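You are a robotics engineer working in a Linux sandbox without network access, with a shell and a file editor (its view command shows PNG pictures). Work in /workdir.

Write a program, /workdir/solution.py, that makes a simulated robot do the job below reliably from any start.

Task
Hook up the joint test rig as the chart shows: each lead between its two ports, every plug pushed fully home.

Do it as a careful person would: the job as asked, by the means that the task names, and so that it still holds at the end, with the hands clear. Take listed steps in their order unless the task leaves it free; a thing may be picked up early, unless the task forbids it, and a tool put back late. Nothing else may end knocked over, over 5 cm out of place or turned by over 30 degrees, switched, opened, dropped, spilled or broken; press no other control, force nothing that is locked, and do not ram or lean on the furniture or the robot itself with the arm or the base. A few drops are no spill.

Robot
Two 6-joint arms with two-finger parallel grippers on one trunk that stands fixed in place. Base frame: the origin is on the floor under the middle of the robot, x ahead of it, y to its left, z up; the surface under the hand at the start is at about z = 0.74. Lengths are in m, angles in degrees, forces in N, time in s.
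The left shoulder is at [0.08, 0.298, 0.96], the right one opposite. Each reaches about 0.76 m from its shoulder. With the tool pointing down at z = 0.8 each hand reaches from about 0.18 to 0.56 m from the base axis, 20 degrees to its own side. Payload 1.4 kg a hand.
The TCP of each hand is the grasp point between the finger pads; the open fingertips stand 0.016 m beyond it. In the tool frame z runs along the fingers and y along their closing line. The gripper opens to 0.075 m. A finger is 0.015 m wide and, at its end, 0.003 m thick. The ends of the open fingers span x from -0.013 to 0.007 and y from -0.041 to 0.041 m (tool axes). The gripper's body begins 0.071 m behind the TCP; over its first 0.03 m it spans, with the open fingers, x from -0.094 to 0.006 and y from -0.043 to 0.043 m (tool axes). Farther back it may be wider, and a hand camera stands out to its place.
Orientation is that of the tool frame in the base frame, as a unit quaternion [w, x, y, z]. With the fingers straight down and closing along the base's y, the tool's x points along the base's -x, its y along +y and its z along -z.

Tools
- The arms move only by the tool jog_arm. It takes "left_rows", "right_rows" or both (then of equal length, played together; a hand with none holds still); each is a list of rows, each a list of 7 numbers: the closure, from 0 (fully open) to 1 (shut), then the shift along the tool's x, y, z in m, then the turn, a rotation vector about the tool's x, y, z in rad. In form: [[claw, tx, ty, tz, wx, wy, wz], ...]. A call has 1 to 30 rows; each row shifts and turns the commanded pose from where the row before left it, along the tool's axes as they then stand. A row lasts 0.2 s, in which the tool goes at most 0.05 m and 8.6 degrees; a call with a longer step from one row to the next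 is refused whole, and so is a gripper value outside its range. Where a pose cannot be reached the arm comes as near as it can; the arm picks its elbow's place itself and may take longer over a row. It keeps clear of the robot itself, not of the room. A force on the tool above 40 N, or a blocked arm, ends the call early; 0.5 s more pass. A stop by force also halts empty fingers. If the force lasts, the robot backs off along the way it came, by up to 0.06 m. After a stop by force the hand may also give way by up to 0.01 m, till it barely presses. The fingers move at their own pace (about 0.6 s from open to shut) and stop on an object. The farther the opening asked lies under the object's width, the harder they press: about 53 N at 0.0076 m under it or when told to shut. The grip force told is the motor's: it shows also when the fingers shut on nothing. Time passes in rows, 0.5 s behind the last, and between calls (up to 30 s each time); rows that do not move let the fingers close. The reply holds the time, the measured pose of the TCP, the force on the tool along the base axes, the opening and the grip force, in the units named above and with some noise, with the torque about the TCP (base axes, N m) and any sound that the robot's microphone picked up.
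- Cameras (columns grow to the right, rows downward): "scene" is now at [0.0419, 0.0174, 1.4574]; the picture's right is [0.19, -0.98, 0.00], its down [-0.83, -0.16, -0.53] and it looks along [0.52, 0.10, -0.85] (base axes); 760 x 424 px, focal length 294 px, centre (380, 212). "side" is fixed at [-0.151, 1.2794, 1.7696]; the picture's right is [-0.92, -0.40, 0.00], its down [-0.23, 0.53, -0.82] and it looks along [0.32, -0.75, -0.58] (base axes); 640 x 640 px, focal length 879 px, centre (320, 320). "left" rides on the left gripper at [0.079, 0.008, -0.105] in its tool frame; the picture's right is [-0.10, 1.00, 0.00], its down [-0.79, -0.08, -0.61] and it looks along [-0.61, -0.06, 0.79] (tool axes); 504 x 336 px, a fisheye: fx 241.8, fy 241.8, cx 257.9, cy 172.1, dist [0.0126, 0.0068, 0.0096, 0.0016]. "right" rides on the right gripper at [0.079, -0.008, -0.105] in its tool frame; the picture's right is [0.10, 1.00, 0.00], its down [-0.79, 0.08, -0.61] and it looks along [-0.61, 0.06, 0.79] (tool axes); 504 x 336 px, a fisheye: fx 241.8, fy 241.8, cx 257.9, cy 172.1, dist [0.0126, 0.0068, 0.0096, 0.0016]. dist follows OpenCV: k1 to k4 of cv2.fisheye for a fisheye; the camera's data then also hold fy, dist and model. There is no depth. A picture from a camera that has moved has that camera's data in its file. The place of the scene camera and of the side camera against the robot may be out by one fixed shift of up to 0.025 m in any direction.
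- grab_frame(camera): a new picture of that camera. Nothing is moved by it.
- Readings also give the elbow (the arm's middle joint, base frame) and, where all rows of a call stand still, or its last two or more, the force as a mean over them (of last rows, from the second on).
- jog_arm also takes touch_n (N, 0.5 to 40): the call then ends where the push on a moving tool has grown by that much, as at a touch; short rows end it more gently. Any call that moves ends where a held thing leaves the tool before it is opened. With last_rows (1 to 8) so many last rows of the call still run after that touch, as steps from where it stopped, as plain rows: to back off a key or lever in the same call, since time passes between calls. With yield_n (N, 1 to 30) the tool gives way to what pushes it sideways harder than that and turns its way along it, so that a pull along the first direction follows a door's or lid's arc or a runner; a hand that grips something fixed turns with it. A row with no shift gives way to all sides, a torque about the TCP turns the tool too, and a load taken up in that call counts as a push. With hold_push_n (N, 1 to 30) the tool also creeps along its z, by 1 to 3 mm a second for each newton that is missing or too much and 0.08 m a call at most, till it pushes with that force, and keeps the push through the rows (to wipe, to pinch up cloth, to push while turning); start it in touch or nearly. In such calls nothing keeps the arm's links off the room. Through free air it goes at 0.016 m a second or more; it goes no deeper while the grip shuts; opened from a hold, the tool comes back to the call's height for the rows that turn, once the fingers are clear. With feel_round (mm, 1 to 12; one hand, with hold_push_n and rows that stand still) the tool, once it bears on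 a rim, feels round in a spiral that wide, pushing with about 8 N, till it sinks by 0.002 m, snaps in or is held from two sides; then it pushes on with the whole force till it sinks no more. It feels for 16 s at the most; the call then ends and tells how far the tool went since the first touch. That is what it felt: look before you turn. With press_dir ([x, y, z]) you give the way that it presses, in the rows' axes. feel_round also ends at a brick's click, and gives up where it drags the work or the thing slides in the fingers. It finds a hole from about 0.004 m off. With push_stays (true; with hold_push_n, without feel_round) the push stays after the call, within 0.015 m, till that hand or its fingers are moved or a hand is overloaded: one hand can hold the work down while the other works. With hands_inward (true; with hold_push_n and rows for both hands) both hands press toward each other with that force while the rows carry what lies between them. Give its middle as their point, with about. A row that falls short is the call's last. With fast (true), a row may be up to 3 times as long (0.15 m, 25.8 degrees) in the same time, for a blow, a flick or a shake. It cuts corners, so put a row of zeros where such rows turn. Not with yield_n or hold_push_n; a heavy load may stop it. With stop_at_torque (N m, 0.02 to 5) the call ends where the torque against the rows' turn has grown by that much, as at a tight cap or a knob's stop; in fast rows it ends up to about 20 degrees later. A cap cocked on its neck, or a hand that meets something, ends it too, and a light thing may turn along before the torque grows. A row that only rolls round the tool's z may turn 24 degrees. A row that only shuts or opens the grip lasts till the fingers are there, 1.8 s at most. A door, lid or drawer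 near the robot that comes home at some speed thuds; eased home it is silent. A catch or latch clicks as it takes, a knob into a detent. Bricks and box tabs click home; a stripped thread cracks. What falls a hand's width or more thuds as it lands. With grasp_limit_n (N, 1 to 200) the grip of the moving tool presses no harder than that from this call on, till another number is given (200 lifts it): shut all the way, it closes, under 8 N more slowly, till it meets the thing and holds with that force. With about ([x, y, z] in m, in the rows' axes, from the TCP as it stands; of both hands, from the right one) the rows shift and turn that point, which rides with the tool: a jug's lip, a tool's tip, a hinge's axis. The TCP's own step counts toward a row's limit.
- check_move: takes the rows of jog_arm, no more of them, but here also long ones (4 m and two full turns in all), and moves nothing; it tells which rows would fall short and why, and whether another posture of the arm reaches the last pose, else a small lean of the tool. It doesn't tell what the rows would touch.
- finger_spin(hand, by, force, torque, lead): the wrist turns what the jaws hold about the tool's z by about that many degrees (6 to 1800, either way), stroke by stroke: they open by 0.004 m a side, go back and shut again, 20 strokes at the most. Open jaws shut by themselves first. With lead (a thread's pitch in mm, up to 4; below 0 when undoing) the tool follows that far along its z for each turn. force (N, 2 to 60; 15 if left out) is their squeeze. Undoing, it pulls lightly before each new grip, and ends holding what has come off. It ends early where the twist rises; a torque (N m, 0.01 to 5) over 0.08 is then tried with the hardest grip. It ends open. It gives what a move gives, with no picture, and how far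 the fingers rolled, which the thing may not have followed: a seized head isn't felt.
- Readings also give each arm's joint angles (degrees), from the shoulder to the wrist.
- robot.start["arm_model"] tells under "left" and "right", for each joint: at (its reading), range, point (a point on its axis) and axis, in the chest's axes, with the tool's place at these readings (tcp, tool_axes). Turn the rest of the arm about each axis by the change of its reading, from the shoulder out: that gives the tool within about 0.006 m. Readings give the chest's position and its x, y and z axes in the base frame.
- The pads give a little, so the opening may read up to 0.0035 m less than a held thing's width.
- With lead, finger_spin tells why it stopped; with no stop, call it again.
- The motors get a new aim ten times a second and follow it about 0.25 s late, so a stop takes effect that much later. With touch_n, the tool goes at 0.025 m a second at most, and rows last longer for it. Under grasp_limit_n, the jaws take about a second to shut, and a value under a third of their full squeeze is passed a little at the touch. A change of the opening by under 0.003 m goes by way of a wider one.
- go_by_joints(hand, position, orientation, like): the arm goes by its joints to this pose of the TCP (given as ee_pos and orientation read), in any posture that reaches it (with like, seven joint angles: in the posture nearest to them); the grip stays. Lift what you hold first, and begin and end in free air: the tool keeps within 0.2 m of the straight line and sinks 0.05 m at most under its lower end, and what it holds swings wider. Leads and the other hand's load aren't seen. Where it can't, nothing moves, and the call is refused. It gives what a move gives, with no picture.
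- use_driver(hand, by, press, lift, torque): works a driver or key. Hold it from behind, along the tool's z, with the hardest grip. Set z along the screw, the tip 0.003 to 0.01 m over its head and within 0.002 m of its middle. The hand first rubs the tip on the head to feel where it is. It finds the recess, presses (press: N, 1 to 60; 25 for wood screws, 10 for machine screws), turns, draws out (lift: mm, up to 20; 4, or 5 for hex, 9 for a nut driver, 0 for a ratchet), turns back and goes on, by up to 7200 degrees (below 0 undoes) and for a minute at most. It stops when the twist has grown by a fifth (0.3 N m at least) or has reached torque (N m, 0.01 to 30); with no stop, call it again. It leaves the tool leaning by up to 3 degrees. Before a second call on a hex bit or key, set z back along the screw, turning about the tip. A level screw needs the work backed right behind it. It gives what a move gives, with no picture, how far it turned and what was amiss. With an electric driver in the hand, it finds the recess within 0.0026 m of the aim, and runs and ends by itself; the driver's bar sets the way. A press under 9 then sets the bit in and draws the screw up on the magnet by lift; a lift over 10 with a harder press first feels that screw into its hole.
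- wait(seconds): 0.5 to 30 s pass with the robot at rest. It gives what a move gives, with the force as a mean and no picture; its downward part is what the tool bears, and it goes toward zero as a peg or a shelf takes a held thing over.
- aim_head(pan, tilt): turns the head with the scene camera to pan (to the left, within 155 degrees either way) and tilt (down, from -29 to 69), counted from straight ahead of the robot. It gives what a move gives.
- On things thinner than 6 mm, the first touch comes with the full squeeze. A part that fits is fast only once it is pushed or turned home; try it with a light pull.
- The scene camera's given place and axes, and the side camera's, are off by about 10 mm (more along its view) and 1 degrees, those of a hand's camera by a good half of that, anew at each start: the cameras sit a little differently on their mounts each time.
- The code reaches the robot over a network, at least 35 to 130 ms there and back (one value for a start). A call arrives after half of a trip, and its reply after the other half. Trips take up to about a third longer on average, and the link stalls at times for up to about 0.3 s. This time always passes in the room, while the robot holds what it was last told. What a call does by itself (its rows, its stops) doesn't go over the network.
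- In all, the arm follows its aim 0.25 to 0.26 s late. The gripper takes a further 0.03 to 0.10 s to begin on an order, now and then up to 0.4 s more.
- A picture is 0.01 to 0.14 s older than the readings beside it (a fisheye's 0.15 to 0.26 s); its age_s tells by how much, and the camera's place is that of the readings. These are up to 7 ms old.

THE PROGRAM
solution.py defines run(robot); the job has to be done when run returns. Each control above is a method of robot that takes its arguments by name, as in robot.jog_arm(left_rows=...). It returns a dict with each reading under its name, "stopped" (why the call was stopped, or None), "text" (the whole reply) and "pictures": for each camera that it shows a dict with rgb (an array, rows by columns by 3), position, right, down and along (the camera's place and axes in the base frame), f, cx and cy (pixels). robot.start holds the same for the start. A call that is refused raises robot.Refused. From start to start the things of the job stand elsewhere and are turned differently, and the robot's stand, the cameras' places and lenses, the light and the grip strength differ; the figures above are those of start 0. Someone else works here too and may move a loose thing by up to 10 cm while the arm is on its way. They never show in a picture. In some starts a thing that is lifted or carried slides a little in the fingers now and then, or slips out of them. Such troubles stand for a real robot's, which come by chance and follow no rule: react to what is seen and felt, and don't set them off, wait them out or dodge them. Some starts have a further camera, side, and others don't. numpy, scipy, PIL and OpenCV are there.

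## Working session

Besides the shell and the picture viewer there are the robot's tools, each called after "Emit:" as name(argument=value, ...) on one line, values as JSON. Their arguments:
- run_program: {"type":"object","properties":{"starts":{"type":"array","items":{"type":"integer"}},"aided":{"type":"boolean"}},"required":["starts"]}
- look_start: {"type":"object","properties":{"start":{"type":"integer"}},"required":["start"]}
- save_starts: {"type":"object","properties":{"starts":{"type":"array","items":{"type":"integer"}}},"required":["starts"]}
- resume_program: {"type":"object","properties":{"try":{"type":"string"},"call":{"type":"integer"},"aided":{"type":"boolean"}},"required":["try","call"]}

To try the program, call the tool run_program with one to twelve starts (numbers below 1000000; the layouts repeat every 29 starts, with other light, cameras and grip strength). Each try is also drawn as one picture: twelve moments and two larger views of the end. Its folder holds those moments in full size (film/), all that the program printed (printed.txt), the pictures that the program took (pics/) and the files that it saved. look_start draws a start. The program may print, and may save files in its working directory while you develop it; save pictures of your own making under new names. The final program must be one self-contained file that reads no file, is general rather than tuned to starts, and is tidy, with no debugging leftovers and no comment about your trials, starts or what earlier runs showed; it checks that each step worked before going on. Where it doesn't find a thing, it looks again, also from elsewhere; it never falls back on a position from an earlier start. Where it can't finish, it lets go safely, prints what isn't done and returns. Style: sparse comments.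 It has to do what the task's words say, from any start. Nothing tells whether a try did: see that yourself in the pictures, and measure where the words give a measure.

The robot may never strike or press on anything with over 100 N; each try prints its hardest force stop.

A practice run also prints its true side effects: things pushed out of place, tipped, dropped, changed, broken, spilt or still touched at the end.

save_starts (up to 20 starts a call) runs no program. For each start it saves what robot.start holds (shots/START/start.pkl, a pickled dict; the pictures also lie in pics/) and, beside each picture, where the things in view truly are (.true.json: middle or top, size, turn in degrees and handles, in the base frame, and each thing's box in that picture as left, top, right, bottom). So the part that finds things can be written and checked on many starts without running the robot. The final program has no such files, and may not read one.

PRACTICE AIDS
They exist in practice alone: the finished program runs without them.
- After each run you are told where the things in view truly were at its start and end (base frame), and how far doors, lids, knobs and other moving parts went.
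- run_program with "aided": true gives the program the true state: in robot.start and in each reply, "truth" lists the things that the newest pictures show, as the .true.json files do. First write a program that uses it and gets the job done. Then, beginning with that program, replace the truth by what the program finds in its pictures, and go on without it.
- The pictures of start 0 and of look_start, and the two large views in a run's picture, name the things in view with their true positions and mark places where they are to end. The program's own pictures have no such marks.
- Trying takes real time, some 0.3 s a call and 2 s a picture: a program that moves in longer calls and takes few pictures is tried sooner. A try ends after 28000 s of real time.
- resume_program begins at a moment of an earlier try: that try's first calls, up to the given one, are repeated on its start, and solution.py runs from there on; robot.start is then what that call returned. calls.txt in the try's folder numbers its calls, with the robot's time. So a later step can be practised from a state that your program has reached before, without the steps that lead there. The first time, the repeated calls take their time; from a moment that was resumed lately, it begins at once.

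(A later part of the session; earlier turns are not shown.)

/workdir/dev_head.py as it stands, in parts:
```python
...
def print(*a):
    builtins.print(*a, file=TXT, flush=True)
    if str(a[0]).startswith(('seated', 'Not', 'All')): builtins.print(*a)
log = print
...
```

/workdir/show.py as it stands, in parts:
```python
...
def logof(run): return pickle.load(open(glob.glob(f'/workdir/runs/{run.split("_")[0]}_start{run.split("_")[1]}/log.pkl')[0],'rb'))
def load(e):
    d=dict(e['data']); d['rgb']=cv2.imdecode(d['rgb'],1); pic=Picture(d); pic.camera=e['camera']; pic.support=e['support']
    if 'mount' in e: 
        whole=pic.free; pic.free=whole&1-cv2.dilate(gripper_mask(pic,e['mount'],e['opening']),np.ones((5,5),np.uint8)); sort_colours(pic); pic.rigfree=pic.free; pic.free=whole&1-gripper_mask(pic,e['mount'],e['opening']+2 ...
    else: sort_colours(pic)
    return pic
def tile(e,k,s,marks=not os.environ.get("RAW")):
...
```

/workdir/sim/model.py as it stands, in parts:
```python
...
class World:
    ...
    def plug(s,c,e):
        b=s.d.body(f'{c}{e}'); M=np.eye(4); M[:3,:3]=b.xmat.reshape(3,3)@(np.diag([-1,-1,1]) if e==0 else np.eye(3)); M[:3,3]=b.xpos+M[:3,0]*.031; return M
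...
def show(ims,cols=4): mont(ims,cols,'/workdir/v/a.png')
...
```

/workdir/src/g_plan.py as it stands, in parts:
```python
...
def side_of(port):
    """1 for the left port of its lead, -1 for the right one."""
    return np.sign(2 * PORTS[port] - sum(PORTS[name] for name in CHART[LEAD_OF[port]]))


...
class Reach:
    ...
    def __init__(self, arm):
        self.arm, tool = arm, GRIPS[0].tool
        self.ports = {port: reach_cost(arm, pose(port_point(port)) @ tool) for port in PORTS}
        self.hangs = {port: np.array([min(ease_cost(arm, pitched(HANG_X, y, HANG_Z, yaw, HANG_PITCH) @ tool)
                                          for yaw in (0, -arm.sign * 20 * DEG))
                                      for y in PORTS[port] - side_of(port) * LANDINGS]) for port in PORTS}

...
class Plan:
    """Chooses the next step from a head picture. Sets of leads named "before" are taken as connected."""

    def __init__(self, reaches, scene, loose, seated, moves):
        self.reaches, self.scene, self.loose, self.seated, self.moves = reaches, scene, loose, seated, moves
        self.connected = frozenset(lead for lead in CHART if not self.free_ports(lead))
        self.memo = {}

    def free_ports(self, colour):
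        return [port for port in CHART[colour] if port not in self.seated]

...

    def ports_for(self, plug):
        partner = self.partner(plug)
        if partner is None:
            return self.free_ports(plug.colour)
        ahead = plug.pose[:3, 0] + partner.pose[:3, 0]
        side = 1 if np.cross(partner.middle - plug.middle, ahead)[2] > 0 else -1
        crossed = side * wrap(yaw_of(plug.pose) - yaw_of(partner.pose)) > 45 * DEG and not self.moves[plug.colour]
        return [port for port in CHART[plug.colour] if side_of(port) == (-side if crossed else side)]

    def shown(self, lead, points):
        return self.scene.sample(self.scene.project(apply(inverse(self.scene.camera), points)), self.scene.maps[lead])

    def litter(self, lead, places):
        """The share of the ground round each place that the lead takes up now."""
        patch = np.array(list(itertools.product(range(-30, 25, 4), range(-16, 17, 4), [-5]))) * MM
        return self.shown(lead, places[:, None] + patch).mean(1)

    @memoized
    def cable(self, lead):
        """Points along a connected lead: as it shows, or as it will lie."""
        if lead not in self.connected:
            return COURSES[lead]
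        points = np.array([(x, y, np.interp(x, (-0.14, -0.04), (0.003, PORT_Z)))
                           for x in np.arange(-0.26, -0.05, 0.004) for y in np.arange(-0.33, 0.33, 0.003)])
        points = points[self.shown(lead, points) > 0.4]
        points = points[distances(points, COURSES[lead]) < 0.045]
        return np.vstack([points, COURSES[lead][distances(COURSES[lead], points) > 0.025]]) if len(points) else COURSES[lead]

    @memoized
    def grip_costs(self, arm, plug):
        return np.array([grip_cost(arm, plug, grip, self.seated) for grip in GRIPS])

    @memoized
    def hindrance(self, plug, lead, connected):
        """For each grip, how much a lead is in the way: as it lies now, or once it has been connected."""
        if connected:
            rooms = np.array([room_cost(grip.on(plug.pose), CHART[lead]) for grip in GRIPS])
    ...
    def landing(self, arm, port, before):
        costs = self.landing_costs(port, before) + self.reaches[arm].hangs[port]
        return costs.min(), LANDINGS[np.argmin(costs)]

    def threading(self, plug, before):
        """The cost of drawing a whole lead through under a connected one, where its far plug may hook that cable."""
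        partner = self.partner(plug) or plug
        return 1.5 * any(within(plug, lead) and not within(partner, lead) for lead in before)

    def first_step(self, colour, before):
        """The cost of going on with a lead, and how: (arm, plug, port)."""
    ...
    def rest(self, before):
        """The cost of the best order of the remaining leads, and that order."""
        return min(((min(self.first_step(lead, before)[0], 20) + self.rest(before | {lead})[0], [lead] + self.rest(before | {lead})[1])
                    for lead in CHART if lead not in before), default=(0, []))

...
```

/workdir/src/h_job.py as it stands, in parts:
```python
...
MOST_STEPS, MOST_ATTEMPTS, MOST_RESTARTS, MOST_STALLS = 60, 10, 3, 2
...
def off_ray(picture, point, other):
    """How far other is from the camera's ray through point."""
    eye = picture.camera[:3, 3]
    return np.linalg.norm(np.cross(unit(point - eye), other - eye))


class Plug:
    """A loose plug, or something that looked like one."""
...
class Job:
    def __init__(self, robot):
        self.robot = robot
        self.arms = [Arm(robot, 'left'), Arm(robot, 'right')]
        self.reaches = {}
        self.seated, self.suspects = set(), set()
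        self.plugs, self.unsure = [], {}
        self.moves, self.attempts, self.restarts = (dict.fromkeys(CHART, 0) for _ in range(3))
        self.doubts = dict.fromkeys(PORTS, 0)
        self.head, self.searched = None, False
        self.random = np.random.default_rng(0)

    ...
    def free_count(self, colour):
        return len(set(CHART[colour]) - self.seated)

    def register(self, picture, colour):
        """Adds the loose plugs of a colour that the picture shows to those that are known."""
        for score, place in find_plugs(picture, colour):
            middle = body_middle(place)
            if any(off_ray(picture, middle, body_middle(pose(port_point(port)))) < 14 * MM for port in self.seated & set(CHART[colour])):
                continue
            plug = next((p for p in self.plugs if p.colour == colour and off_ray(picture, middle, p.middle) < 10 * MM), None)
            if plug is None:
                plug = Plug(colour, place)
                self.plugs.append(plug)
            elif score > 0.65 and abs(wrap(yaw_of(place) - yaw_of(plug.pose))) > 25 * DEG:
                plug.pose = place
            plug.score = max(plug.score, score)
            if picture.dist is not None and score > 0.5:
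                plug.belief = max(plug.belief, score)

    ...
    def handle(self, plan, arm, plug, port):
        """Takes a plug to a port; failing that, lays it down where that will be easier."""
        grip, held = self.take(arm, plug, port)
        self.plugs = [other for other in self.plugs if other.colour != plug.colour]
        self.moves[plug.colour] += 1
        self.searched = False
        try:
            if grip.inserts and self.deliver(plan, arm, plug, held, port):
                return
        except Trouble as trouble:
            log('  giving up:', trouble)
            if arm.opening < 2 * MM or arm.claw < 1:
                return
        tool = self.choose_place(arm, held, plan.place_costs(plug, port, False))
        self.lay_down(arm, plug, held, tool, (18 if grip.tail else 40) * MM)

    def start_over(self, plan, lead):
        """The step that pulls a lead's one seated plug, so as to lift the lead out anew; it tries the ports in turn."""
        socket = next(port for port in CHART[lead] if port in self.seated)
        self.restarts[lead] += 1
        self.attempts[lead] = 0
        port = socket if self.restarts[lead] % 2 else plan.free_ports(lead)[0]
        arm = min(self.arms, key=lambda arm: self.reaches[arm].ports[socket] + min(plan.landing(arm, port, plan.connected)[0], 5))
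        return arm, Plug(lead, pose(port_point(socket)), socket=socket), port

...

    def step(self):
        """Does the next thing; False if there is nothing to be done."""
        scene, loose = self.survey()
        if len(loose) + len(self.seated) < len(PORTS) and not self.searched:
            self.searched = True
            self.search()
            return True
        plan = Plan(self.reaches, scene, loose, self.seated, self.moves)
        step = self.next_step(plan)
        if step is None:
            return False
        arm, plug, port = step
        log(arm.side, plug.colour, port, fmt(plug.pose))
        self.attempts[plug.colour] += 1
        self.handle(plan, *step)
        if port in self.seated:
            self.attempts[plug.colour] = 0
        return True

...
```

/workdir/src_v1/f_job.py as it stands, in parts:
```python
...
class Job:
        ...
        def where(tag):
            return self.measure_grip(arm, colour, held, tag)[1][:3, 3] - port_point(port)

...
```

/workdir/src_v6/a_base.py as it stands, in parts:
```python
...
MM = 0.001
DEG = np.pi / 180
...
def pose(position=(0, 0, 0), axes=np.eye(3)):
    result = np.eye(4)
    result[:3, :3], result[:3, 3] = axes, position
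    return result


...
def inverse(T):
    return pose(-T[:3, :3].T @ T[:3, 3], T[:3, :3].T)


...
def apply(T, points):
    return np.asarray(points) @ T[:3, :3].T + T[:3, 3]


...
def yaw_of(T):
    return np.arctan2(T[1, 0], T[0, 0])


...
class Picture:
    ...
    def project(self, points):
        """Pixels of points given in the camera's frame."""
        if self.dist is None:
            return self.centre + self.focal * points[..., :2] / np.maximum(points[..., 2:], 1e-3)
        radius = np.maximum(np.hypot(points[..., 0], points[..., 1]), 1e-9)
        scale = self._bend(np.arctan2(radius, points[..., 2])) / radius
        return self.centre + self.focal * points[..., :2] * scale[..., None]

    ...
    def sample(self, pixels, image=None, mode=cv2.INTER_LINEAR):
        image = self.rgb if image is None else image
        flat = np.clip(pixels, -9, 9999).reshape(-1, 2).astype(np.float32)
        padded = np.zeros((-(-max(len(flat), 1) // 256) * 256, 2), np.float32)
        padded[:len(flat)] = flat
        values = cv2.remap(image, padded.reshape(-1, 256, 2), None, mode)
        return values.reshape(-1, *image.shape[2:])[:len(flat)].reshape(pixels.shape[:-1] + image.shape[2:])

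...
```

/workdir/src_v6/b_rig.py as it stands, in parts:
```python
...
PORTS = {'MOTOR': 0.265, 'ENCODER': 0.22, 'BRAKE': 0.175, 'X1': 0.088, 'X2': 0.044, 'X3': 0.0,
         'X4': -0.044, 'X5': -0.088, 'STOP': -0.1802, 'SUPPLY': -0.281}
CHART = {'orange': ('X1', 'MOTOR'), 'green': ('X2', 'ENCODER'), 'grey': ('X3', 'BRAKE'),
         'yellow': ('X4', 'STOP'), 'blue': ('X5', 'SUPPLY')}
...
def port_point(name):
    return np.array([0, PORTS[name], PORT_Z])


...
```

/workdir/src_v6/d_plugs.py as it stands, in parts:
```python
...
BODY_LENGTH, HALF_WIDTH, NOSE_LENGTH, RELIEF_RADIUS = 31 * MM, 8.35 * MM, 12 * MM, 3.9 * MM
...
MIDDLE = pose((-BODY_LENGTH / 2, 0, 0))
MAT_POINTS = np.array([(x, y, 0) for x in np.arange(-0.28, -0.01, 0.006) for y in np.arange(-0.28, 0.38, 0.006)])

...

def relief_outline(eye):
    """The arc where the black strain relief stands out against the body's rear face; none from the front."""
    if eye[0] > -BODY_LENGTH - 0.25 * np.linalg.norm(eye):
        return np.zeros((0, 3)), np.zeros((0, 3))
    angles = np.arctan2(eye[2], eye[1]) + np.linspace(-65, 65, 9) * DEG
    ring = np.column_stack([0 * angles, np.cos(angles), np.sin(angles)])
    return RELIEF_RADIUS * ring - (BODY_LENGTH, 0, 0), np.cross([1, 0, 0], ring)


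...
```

View /workdir/v/a.png

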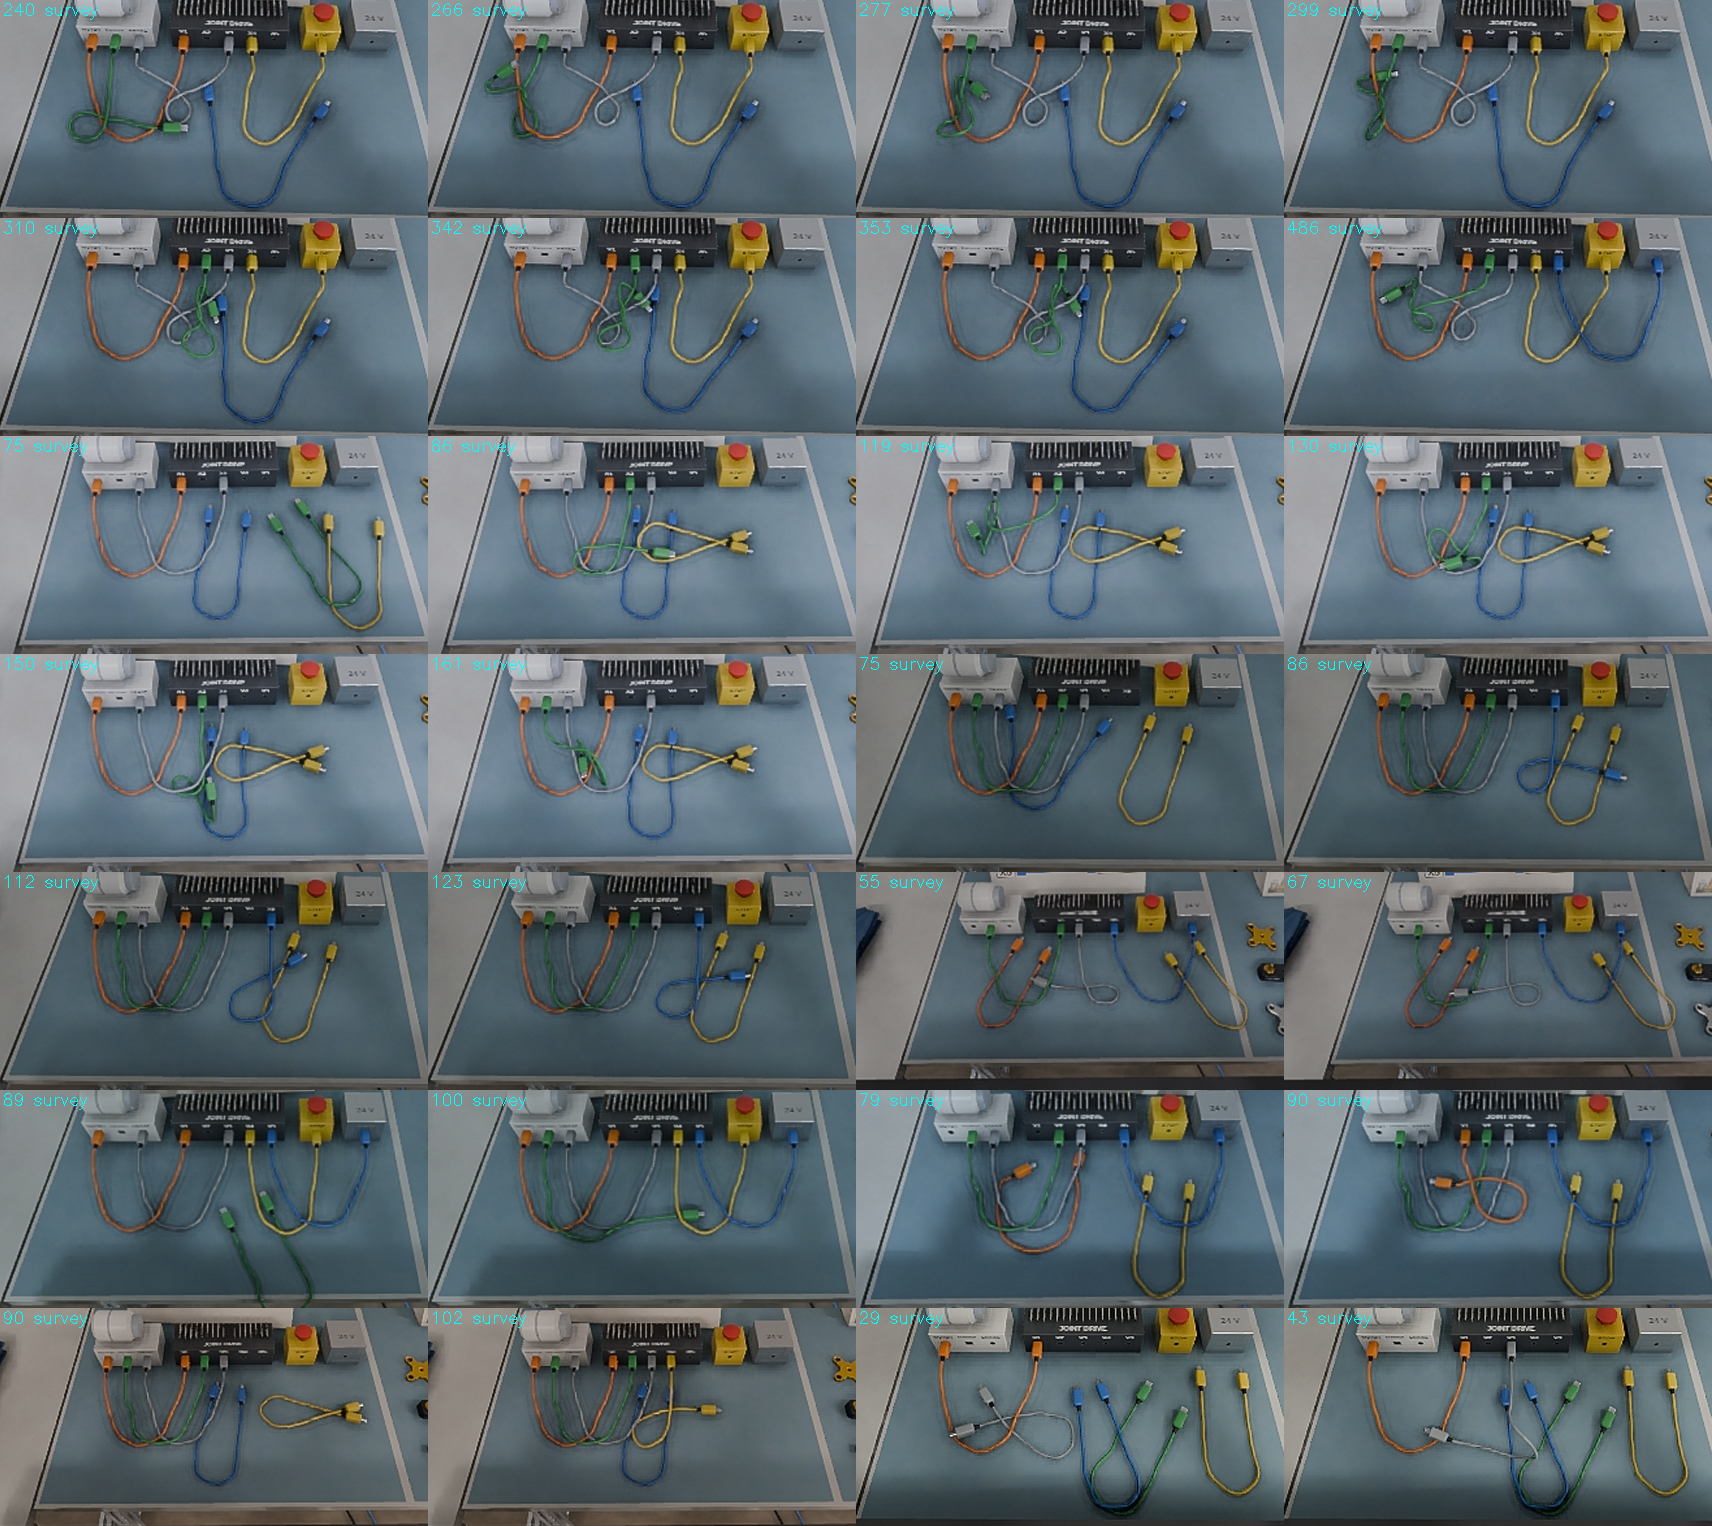

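```bash
cd /workdir && cat > trace_dev.py <<'EOF'
CABLE_STEPS, CABLE_STEP = 37, 10 * MM
CABLE_TURNS = np.array([-22, -14, -8, -3, 0, 3, 8, 14, 22]) * DEG

def trace(scene, colour, plug, sign, keep=None):
    eye, tail = scene.camera[:3, 3], apply(plug, (-BODY_LENGTH - 5 * MM, 0, 0))
    tail = eye + (tail - eye) * (eye[2] - 4 * MM) / (eye[2] - tail[2])
    view, shown = inverse(scene.camera), cv2.GaussianBlur(scene.maps[colour], (0, 0), 0.7)
    paths = np.array([(*(tail + y * MM * plug[:3, 1]), turn * DEG, -abs(y) / 12 - abs(turn) / 25) for y in range(-6, 7, 2) for turn in (-12, 0, 12)])
    hist = [[p[:3]] for p in paths] if keep else None
    for _ in range(CABLE_STEPS):
        turns = np.tile(CABLE_TURNS, len(paths))
        paths = np.repeat(paths, len(CABLE_TURNS), axis=0)
        paths[:, 3] += turns
        heading = yaw_of(plug) + paths[:, 3]
        paths[:, :2] -= CABLE_STEP * np.column_stack([np.cos(heading), np.sin(heading)])
        paths[:, 4] += np.minimum(2 * scene.sample(scene.project(apply(view, paths[:, :3])), shown), 1) - np.where(turns * sign > 0, A, B) * turns ** 2 - C * np.maximum(0, -turns * sign)
        order = np.argsort(-paths[:, 4]); paths = paths[order]
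        _, first = np.unique(np.round(paths[:, :4] / (3 * MM, 3 * MM, 1, 8 * DEG)) @ (1e6, 1e3, 0, 1), return_index=True)
        sel = np.sort(first)[:250]; paths = paths[sel]
        if keep: hist = [hist[o // len(CABLE_TURNS)] + [p[:3].copy()] for o, p in zip(order[sel], paths)]
    ok = np.flatnonzero(paths[:, 3] * sign > 45 * DEG)
    if not len(ok): return (0, 0, None)
    return paths[ok[0], 4] / CABLE_STEPS, paths[ok[0], 3], np.array(hist[ok[0]]) if keep else None
A, B, C = 2, 6, 1.5
EOF
cat > t74.py <<'EOF'
from show import *
from multiprocessing import Pool
exec(open('trace_dev.py').read())
rows=pickle.load(open('landings.pkl','rb'))
def one(run):
    L=logof(run); out=[]
    for r in rows:
        if r['run']!=run: continue
        c=r['c']; pic=load(L[r['sv']])
        P=pose(port_point(min(PORTS,key=lambda n:abs(PORTS[n]-r['P'][1,3])))) if r['restart'] else min([p for cc,p in L[r['sv']]['loose'] if cc==c],key=lambda p:np.linalg.norm(p[:2,3]-r['P'][:2,3]))
        t=time.time(); a=[trace(pic,c,P,s)[:2] for s in(1,-1)]; t=time.time()-t
        pic=load(L[r['nxt']]); b=[trace(pic,c,pose(port_point(r['port'])),s)[:2] for s in(1,-1)]
        out.append(dict(r,a=a,b=b,t=t,head=P))
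    return out
if __name__=='__main__':
    with Pool(2) as p: R=sum(p.map(one,sorted({r['run'] for r in rows})),[])
    pickle.dump(R,open('traces.pkl','wb'))
    print('time',np.mean([r['t'] for r in R]))
    f=lambda a,side:f"{side*(a[0][0]-a[1][0]):+.2f} best {max(a)[0]:.2f} T{side*max(a)[1]/DEG:+.0f}"
    for key in 'ab':
        m=np.array([r['side']*(r[key][0][0]-r[key][1][0]) for r in R if 5<r['fy']<62]); print(key,np.round(np.percentile(m,[0,1,5,25,50]),2))
    for r in R:
        da,db=(r['side']*(r[k][0][0]-r[k][1][0]) for k in 'ab')
        if not 5<r['fy']<62 or da<.1 or db<.1: print(r['run'],r['sv'],r['nxt'],r['c'],r['port'],'R' if r['restart'] else '','fy',r['fy'],'| before',f(r['a'],r['side']),'| after',f(r['b'],r['side']))
EOF
python t74.py
```

```text
time 0.11632267738643445
a [-0.9  -0.12 -0.03  0.27  0.72]
b [0.03 0.12 0.19 0.7  0.83]
022_29 69 83 grey BRAKE  fy 41 | before +0.07 best 0.91 T+116 | after +0.92 best 0.92 T+136
022_32 0 11 grey X3  fy 19 | before +0.08 best 0.97 T+110 | after +0.04 best 0.62 T+85
022_32 79 90 orange X1  fy 86 | before -0.71 best 0.71 T-237 | after -0.90 best 0.90 T-257
022_35 67 78 grey BRAKE  fy 22 | before +0.04 best 0.97 T+77 | after +0.19 best 0.90 T+121
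022_36 66 77 grey BRAKE  fy 45 | before -0.06 best 1.00 T-47 | after +0.86 best 0.86 T+133
022_37 26 40 grey BRAKE  fy 49 | before +0.06 best 0.83 T+231 | after +0.91 best 0.91 T+129
022_37 51 62 blue SUPPLY  fy 0 | before +0.95 best 0.95 T+185 | after +0.93 best 0.93 T+145
022_37 76 88 green ENCODER  fy 52 | before -0.00 best 0.40 T-46 | after +0.92 best 0.92 T+122
022_39 29 40 grey BRAKE  fy 53 | before +0.04 best 0.94 T+89 | after +0.89 best 0.89 T+125
022_40 0 11 grey BRAKE  fy 34 | before -0.01 best 0.94 T-46 | after +0.17 best 0.79 T+144
022_40 47 60 green X2  fy 53 | before -0.00 best 0.33 T-47 | after +0.59 best 0.59 T+115
022_41 47 60 grey BRAKE  fy 56 | before -0.12 best 1.00 T-47 | after +0.91 best 0.91 T+124
022_47 52 63 grey BRAKE  fy 19 | before +0.06 best 0.82 T+186 | after +0.91 best 0.91 T+152
023_33 10 21 grey X3  fy 34 | before +0.05 best 0.95 T+69 | after +0.93 best 0.93 T+120
023_34 29 43 grey X3  fy 71 | before -0.41 best 0.84 T-245 | after +0.09 best 0.67 T+109
023_38 22 33 grey X3  fy 41 | before +0.00 best 0.85 T+99 | after +0.20 best 0.80 T+132
023_42 91 102 grey BRAKE  fy 49 | before -0.01 best 1.00 T-46 | after +0.84 best 0.84 T+128
023_44 77 88 grey BRAKE  fy 45 | before +0.03 best 0.97 T+91 | after +0.93 best 0.93 T+125
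023_44 106 123 orange X1  fy 41 | before +0.08 best 0.28 T+179 | after +0.16 best 0.53 T+135
023_45 0 11 grey BRAKE  fy 37 | before +0.02 best 0.81 T+97 | after +0.79 best 0.79 T+136
023_46 46 57 grey X3  fy 68 | before +0.21 best 0.84 T+182 | after +0.94 best 0.94 T+125
023_48 96 107 grey BRAKE  fy 45 | before +0.04 best 0.98 T+92 | after +0.94 best 0.94 T+134
023_51 51 63 grey BRAKE  fy 45 | before +0.04 best 0.80 T+89 | after +0.20 best 0.81 T+126
023_51 75 86 green X2  fy -105 | before +0.64 best 0.64 T+181 | after +0.28 best 0.60 T+269
023_51 119 130 green X2 R fy 112 | before +0.10 best 0.37 T+214 | after +0.44 best 0.44 T+263
023_51 150 161 green ENCODER R fy 169 | before -0.01 best 0.43 T-47 | after +0.41 best 0.41 T+47
023_55 72 83 grey BRAKE  fy 45 | before +0.06 best 0.96 T+90 | after +0.93 best 0.93 T+133
023_59 91 102 grey BRAKE  fy 37 | before -0.04 best 0.98 T-61 | after +0.21 best 0.87 T+127
023_60 0 18 grey BRAKE  fy 30 | before -0.03 best 0.99 T-70 | after +0.94 best 0.94 T+125
026_109 34 47 grey BRAKE  fy 45 | before +0.03 best 0.77 T+232 | after +0.89 best 0.89 T+126
026_109 90 102 yellow X4  fy 94 | before -0.05 best 0.74 T-228 | after -0.74 best 0.74 T-253
026_50 0 11 grey BRAKE  fy 49 | before -0.90 best 0.90 T-89 | after +0.13 best 0.75 T+127
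026_52 22 33 grey BRAKE  fy 30 | before -0.04 best 0.99 T-47 | after +0.23 best 0.92 T+125
026_52 97 108 yellow STOP  fy 3 | before +0.75 best 0.75 T+181 | after +0.75 best 0.75 T+140
026_53 32 43 grey BRAKE  fy 41 | before -0.02 best 0.89 T-100 | after +0.21 best 0.91 T+123
026_54 44 55 grey X3  fy -11 | before +0.01 best 0.77 T+120 | after -0.22 best 0.89 T-278
026_54 55 67 grey X3 R fy 94 | before -0.22 best 0.89 T-278 | after -0.18 best 0.92 T-282
026_54 93 104 orange X1  fy 26 | before +0.08 best 0.35 T+186 | after +0.19 best 0.63 T+151
026_56 0 13 grey BRAKE  fy 37 | before -0.03 best 1.00 T-46 | after +0.13 best 0.79 T+128
026_57 22 36 orange MOTOR  fy 53 | before +0.08 best 0.48 T+64 | after +0.86 best 0.86 T+118
026_57 48 59 grey BRAKE  fy 38 | before +0.03 best 0.97 T+88 | after +0.90 best 0.90 T+129
026_80 114 130 yellow X4  fy 101 | before -0.24 best 0.54 T-216 | after -0.12 best 0.70 T-290
027_66 0 11 orange MOTOR  fy 68 | before +0.92 best 0.92 T+189 | after +0.96 best 0.96 T+132
027_66 22 37 grey BRAKE  fy 45 | before +0.08 best 0.82 T+243 | after +0.90 best 0.90 T+132
027_66 81 92 green ENCODER  fy 49 | before -0.01 best 0.40 T-47 | after +0.90 best 0.90 T+119
027_85 0 12 grey BRAKE  fy 41 | before -0.05 best 0.94 T-50 | after +0.78 best 0.78 T+123
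028_138 44 56 grey X3  fy 86 | before -0.05 best 0.75 T-224 | after +0.21 best 0.70 T+97
028_138 87 99 grey X3 R fy 52 | before -0.20 best 0.90 T-309 | after +0.03 best 0.84 T+135
028_138 117 130 yellow X4  fy 97 | before -0.73 best 0.73 T-210 | after -0.25 best 0.84 T-290
028_138 162 173 yellow X4 R fy 90 | before -0.89 best 0.89 T-246 | after -0.29 best 0.84 T-287
028_138 200 211 yellow STOP R fy 116 | before -0.05 best 0.53 T-78 | after +0.89 best 0.89 T+195
028_138 229 240 green ENCODER  fy 94 | before -0.04 best 0.88 T-219 | after -0.18 best 0.86 T-284
028_138 266 277 green ENCODER R fy 127 | before +0.02 best 0.43 T+46 | after -0.12 best 0.55 T-126
028_138 299 310 green X2 R fy -158 | before +0.02 best 0.46 T+51 | after -0.03 best 0.76 T-190
028_138 342 353 green X2 R fy -146 | before +0.00 best 0.72 T+194 | after +0.01 best 0.75 T+191
028_65 80 91 grey BRAKE  fy 45 | before -0.10 best 1.00 T-47 | after +0.89 best 0.89 T+127
028_68 34 45 grey BRAKE  fy 45 | before +0.06 best 0.92 T+90 | after +0.89 best 0.89 T+129
028_69 89 101 grey BRAKE  fy 53 | before -0.09 best 0.95 T-47 | after +0.91 best 0.91 T+126
028_76 23 34 grey BRAKE  fy 49 | before +0.07 best 0.81 T+181 | after +0.91 best 0.91 T+129
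028_78 75 86 blue X5  fy 105 | before -0.86 best 0.86 T-138 | after -0.31 best 0.91 T-284
028_78 112 123 blue X5 R fy 90 | before -0.09 best 0.89 T-240 | after -0.39 best 0.86 T-257
028_83 93 104 grey X3  fy 71 | before -0.17 best 0.85 T-182 | after +0.00 best 0.62 T+88
028_88 44 55 grey BRAKE  fy 30 | before -0.03 best 0.98 T-66 | after +0.94 best 0.94 T+124
028_88 89 100 green ENCODER  fy 86 | before +0.31 best 0.66 T+187 | after +0.92 best 0.92 T+111
028_89 93 104 grey BRAKE  fy 45 | before -0.03 best 0.99 T-46 | after +0.88 best 0.88 T+130
```

```bash
cd /workdir && python - <<'EOF'
s=open('trace_dev.py').read()
s=s.replace("""        paths[:, 4] += np.minimum(2 * scene.sample(scene.project(apply(view, paths[:, :3])), shown), 1) -""","""        aside = 9 * MM * np.column_stack([-np.sin(heading), np.cos(heading), 0 * heading])
        on, left, right = (scene.sample(scene.project(apply(view, paths[:, :3] + k * aside)), shown) for k in (0, 1, -1))
        paths[:, 4] += np.clip(2 * (on - np.maximum(left, right) * 0.8), 0, 1) -""")
open('trace_dev.py','w').write(s)
s=open('t74.py').read()
s=s.replace("if not 5<r['fy']<62 or da<.1 or db<.1:","if not 5<r['fy']<62 or da<.02 or db<.05:")
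s+="""
    for k in 'ab':
        g=[r for r in R if 5<r['fy']<62]; print(k,'decided',sum(max(r[k])[0]>.5 and abs(max(r[k])[1])>120*DEG for r in g),len(g), 'T range',np.percentile([r['side']*max(r[k])[1]/DEG for r in g if max(r[k])[0]>.5],[0,1,5,50,95,99,100]).round())
"""
open('t74.py','w').write(s)
EOF
python t74.py
```

```text
time 0.17680204751198753
a [-0.28 -0.01  0.05  0.36  0.74]
b [0.01 0.16 0.21 0.72 0.83]
022_32 0 11 grey X3  fy 19 | before +0.03 best 0.87 T+180 | after +0.01 best 0.56 T+95
022_32 79 90 orange X1  fy 86 | before -0.70 best 0.70 T-238 | after -0.89 best 0.89 T-260
022_37 51 62 blue SUPPLY  fy 0 | before +0.95 best 0.95 T+184 | after +0.93 best 0.93 T+145
022_37 76 88 green ENCODER  fy 52 | before -0.00 best 0.40 T-48 | after +0.91 best 0.91 T+125
022_40 47 60 green X2  fy 53 | before -0.00 best 0.32 T-48 | after +0.57 best 0.57 T+116
023_34 29 43 grey X3  fy 71 | before -0.82 best 0.82 T-249 | after +0.13 best 0.66 T+116
023_38 22 33 grey X3  fy 41 | before -0.04 best 0.79 T-76 | after +0.80 best 0.80 T+130
023_45 0 11 grey BRAKE  fy 37 | before +0.02 best 0.73 T+195 | after +0.78 best 0.78 T+137
023_46 46 57 grey X3  fy 68 | before +0.20 best 0.84 T+182 | after +0.93 best 0.93 T+132
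023_51 75 86 green X2  fy -105 | before +0.63 best 0.63 T+185 | after +0.57 best 0.57 T+270
023_51 119 130 green X2 R fy 112 | before +0.14 best 0.35 T+192 | after +0.40 best 0.40 T+201
023_51 150 161 green ENCODER R fy 169 | before -0.02 best 0.37 T-47 | after +0.30 best 0.30 T+53
026_109 90 102 yellow X4  fy 94 | before -0.04 best 0.67 T-233 | after -0.66 best 0.66 T-265
026_52 97 108 yellow STOP  fy 3 | before +0.74 best 0.74 T+180 | after +0.74 best 0.74 T+145
026_54 44 55 grey X3  fy -11 | before +0.03 best 0.73 T+122 | after -0.26 best 0.82 T-275
026_54 55 67 grey X3 R fy 94 | before -0.26 best 0.82 T-275 | after -0.25 best 0.89 T-283
026_57 22 36 orange MOTOR  fy 53 | before +0.01 best 0.32 T+71 | after +0.81 best 0.81 T+119
026_80 114 130 yellow X4  fy 101 | before -0.22 best 0.52 T-223 | after -0.14 best 0.66 T-294
027_66 0 11 orange MOTOR  fy 68 | before +0.92 best 0.92 T+188 | after +0.96 best 0.96 T+130
027_66 81 92 green ENCODER  fy 49 | before -0.01 best 0.40 T-47 | after +0.89 best 0.89 T+125
028_138 44 56 grey X3  fy 86 | before -0.06 best 0.73 T-230 | after +0.18 best 0.66 T+96
028_138 87 99 grey X3 R fy 52 | before -0.28 best 0.88 T-309 | after +0.16 best 0.79 T+130
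028_138 117 130 yellow X4  fy 97 | before -0.69 best 0.69 T-221 | after -0.29 best 0.80 T-289
028_138 162 173 yellow X4 R fy 90 | before -0.84 best 0.84 T-257 | after -0.35 best 0.83 T-286
028_138 200 211 yellow STOP R fy 116 | before +0.00 best 0.43 T+179 | after +0.89 best 0.89 T+196
028_138 229 240 green ENCODER  fy 94 | before -0.05 best 0.85 T-226 | after -0.23 best 0.85 T-281
028_138 266 277 green ENCODER R fy 127 | before +0.02 best 0.43 T+48 | after -0.10 best 0.48 T-96
028_138 299 310 green X2 R fy -158 | before +0.03 best 0.40 T+54 | after +0.01 best 0.64 T+387
028_138 342 353 green X2 R fy -146 | before +0.28 best 0.58 T+447 | after +0.04 best 0.68 T+403
028_78 75 86 blue X5  fy 105 | before -0.85 best 0.85 T-137 | after -0.35 best 0.89 T-287
028_78 112 123 blue X5 R fy 90 | before -0.10 best 0.87 T-243 | after -0.86 best 0.86 T-271
028_83 93 104 grey X3  fy 71 | before -0.30 best 0.84 T-184 | after +0.20 best 0.74 T+113
028_88 89 100 green ENCODER  fy 86 | before +0.31 best 0.66 T+185 | after +0.92 best 0.92 T+110
a decided 170 203 T range [-309.   47.   91.  182.  198.  230.  245.]
b decided 181 203 T range [ 95. 109. 119. 131. 147. 153. 160.]
```

```bash
cd /workdir && cat > edit.py <<'EOF'
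def sub(path, pairs):
    s=open(path).read()
    for a,b in pairs:
        assert s.count(a)==1,(s.count(a),a)
        s=s.replace(a,b)
    open(path,'w').write(s)
EOF
python - <<'EOF'
from edit import sub
sub('src/d_plugs.py',[
("""def relief_outline(eye):""",'''def trace_cable(picture, colour, plug, sign):
    """Follows a cable over the mat from its plug, favouring turns of this sign. Gives the match and the whole turn."""
    eye, tail = picture.camera[:3, 3], apply(plug, (-BODY_LENGTH - 5 * MM, 0, 0))
    tail = eye + (tail - eye) * (eye[2] - 4 * MM) / (eye[2] - tail[2])
    view, shown = inverse(picture.camera), cv2.GaussianBlur(picture.maps[colour], (0, 0), 0.7)
    # A row for each path: the x, y and z of its end, its turn so far and its score.
    paths = np.array([(*(tail + y * MM * plug[:3, 1]), turn * DEG, -abs(y) / 12 - abs(turn) / 25)
                      for y in range(-6, 7, 2) for turn in (-12, 0, 12)])
    for _ in range(TRACE_STEPS):
        turns = np.tile(TRACE_TURNS, len(paths))
        paths = np.repeat(paths, len(TRACE_TURNS), axis=0)
        paths[:, 3] += turns
        heading = yaw_of(plug) + paths[:, 3]
        paths[:, :2] -= TRACE_STEP * np.column_stack([np.cos(heading), np.sin(heading)])
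        aside = 9 * MM * np.column_stack([-np.sin(heading), np.cos(heading), 0 * heading])
        on, *beside = (picture.sample(picture.project(apply(view, paths[:, :3] + k * aside)), shown) for k in (0, 1, -1))
        bending = np.where(turns * sign > 0, 2 * turns ** 2, 6 * turns ** 2 + 1.5 * np.abs(turns))
        paths[:, 4] += np.clip(2 * on - 1.6 * np.maximum(*beside), 0, 1) - bending
        paths = paths[np.argsort(-paths[:, 4])]
        _, distinct = np.unique(np.round(paths[:, :4] / (3 * MM, 3 * MM, 1, 8 * DEG)) @ (1e6, 1e3, 0, 1), return_index=True)
        paths = paths[np.sort(distinct)[:250]]
    return max(((score / TRACE_STEPS, turn) for *_, turn, score in paths if turn * sign > 45 * DEG), default=(0, 0))


def cable_curl(picture, colour, plug):
    """How far (rad) a cable curls on its way from this plug: positive from the left plug of a U, 0 if it is unclear."""
    match, turn = max(trace_cable(picture, colour, plug, sign) for sign in (1, -1))
    return turn if match > 0.5 and abs(turn) > 130 * DEG else 0


def relief_outline(eye):'''),
("""MAT_POINTS = ""","""TRACE_STEPS, TRACE_STEP, TRACE_TURNS = 37, 10 * MM, np.array([-22, -14, -8, -3, 0, 3, 8, 14, 22]) * DEG
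MAT_POINTS = """),
])
s=open('src/g_plan.py').read()
a=s.index('    def ports_for(self'); b=s.index('    def shown(self')
s=s[:a]+'''    @memoized
    def ports_for(self, plug):
        """The free ports that suit the way the cable curls, or else the side on which the plug lies."""
        partner, ports = self.partner(plug), self.free_ports(plug.colour)
        if len(ports) == 1:
            return ports
        side = cable_curl(self.scene, plug.colour, plug.pose)
        if partner and not side:
            side = np.cross(partner.middle - plug.middle, plug.pose[:3, 0] + partner.pose[:3, 0])[2]
        return [port for port in ports if side_of(port) * side >= 0]

'''+s[b:]
open('src/g_plan.py','w').write(s)
sub('src/g_plan.py',[
("    def __init__(self, reaches, scene, loose, seated, moves):\n        self.reaches, self.scene, self.loose, self.seated, self.moves = reaches, scene, loose, seated, moves\n",
 "    def __init__(self, reaches, scene, loose, seated):\n        self.reaches, self.scene, self.loose, self.seated = reaches, scene, loose, seated\n"),
])
s=open('src/h_job.py').read()
a=s.index('    def start_over(self'); b=s.index('    def step(self')
s=s[:a]+'''    def start_over(self, plan, lead, cost):
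        """The step that pulls a lead's one seated plug to lift the lead anew, if it lies looped or resists; else None."""
        socket = next(port for port in CHART[lead] if port in self.seated)
        curl = side_of(socket) * cable_curl(plan.scene, lead, pose(port_point(socket)))
        log('  curl', round(curl / DEG))
        if self.restarts[lead] == MOST_RESTARTS or 0 <= curl < 250 * DEG and cost < np.inf and self.attempts[lead] <= 3:
            return None
        port = plan.free_ports(lead)[0] if curl < 0 or curl == 0 and self.restarts[lead] % 2 else socket
        self.restarts[lead] += 1
        self.attempts[lead] = 0
        arm = min(self.arms, key=lambda arm: self.reaches[arm].ports[socket] + self.reaches[arm].ports[port]
                  + min(plan.landing(arm, port, plan.connected)[0], 5))
        return arm, Plug(lead, pose(port_point(socket)), socket=socket), port

    def next_step(self, plan):
        """(arm, plug, port), or None. Doubtful plugs come first, then a lead that has been begun."""
        for port, plug in self.unsure.items():
            failed = [arm for arm, _ in plug.failures]
            return min(self.arms, key=lambda arm: self.reaches[arm].ports[port] + failed.count(arm)), plug, port
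        begun = [lead for lead in CHART if self.free_count(lead) == 1]
        log('  order', round(float(plan.rest(plan.connected)[0]), 1), ' '.join(plan.rest(plan.connected)[1]))
        for lead in begun + [lead for lead in plan.rest(plan.connected)[1] if lead not in begun]:
            cost, step = plan.first_step(lead, plan.connected)
            restart = lead in begun and self.start_over(plan, lead, cost)
            if restart or cost < np.inf and self.attempts[lead] < MOST_ATTEMPTS:
                return restart or step
        return None

'''+s[b:]
open('src/h_job.py','w').write(s)
sub('src/h_job.py',[
("        self.moves, self.attempts, self.restarts = (dict.fromkeys(CHART, 0) for _ in range(3))\n","        self.attempts, self.restarts = dict.fromkeys(CHART, 0), dict.fromkeys(CHART, 0)\n"),
("        self.moves[plug.colour] += 1\n",""),
("loose, self.seated, self.moves)","loose, self.seated)"),
("""            plug = next((p for p in self.plugs if p.colour == colour and off_ray(picture, middle, p.middle) < 10 * MM), None)
            if plug is None:
                plug = Plug(colour, place)
""","""            near = [p for p in self.plugs if p.colour == colour and off_ray(picture, middle, p.middle) < 25 * MM]
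            plug = next((p for p in near if off_ray(picture, middle, p.middle) < 10 * MM), None)
            if plug is None:
                plug = Plug(colour, place)
                plug.failures = max((list(p.failures) for p in near), key=len, default=[])
"""),
])
EOF
grep -n "moves" src/*.py; sed -n 1,8p src/g_plan.py; python - <<'EOF'
from lib import *
import show
L=show.logof('028_76'); e=L[0]
job=None
print({p:[round(float(x),2) for x in ()] for p in PORTS})
EOF
grep -n "class Reach" -A12 src/g_plan.py | head -5; ls sim; head -c 600 t64.py
```

```text
# ---------------------------------------------------------------- the plan
# The leads go in one by one. Each is lifted clear of the others by one plug and laid down again on the way
# to the port. Its left plug goes into its left port, so that the cable keeps its bend and takes no twist.

PLACES = np.array([(x, y, HALF_WIDTH) for x in (-0.075, -0.1, -0.125, -0.15, -0.18, -0.21, -0.235)
                   for y in np.arange(-0.33, 0.395, 0.01)])
{'MOTOR': [], 'ENCODER': [], 'BRAKE': [], 'X1': [], 'X2': [], 'X3': [], 'X4': [], 'X5': [], 'STOP': [], 'SUPPLY': []}
85:class Reach:
86-    """What it costs an arm to get at each port, at each of PLACES, and over each port's LANDINGS."""
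87-
88-    def __init__(self, arm):
89-        self.arm, tool = arm, GRIPS[0].tool
c1.py
c2.py
c3.py
c4.py
eps.pkl
model.py
import glob,collections,numpy as np
V=collections.defaultdict(list)
for f in sorted(glob.glob('runs/02[23]_start*/log.txt')):
    d={}
    for l in open(f):
        w=l.split()
        if w and w[0]=='inspect': d[w[1]]=float(w[3]) if w[2]=='True' else np.nan
    for k,v in d.items(): V[k].append(v)
for k,v in V.items(): print(k,np.round(np.nanmean(v),2),np.round(np.nanstd(v),2),np.sort(v)[:4],np.isnan(v).sum())
```

```bash
cd /workdir && python - <<'EOF'
from edit import sub
sub('src/h_job.py',[
("""key=lambda arm: self.reaches[arm].ports[socket] + self.reaches[arm].ports[port]
                  + min(plan.landing(arm, port, plan.connected)[0], 5))""","""key=lambda arm: self.reaches[arm].ports[socket]
                  + min(self.reaches[arm].ports[port] + plan.landing(arm, port, plan.connected)[0], 5))"""),
("""        for port, plug in self.unsure.items():
            failed""","""        if self.unsure:
            port, plug = next(iter(self.unsure.items()))
            failed"""),
])
EOF
cat > t75.py <<'EOF'
from show import *
def log(*a): pass
L=logof('028_138')
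for k,c,port in((130,'yellow','X4'),(240,'green','ENCODER'),(11,'orange','MOTOR')):
    print(round(cable_curl(load(L[k]),c,pose(port_point(port)))/DEG))
e=L[117]; loose=[Plug(c,p) for c,p in e['loose']]
plan=Plan({},load(e),loose,e['seated'])
for p in loose: print(p.colour,np.round(p.middle*1e3),plan.ports_for(p),plan.threading(p,plan.connected))
EOF
python t75.py && sh mk.sh
```

```text
-289
-281
144
green [-180.  -10.    8.] ['X2'] 0.0
green [-133.  -21.    8.] ['ENCODER'] 0.0
yellow [-150. -203.    8.] ['X4'] 0.0
yellow [-130. -193.    8.] ['STOP'] 0.0
blue [-89. -49.   8.] ['SUPPLY'] 0.0
blue [-103.   -3.    8.] ['X5'] 0.0
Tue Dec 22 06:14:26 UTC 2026
```

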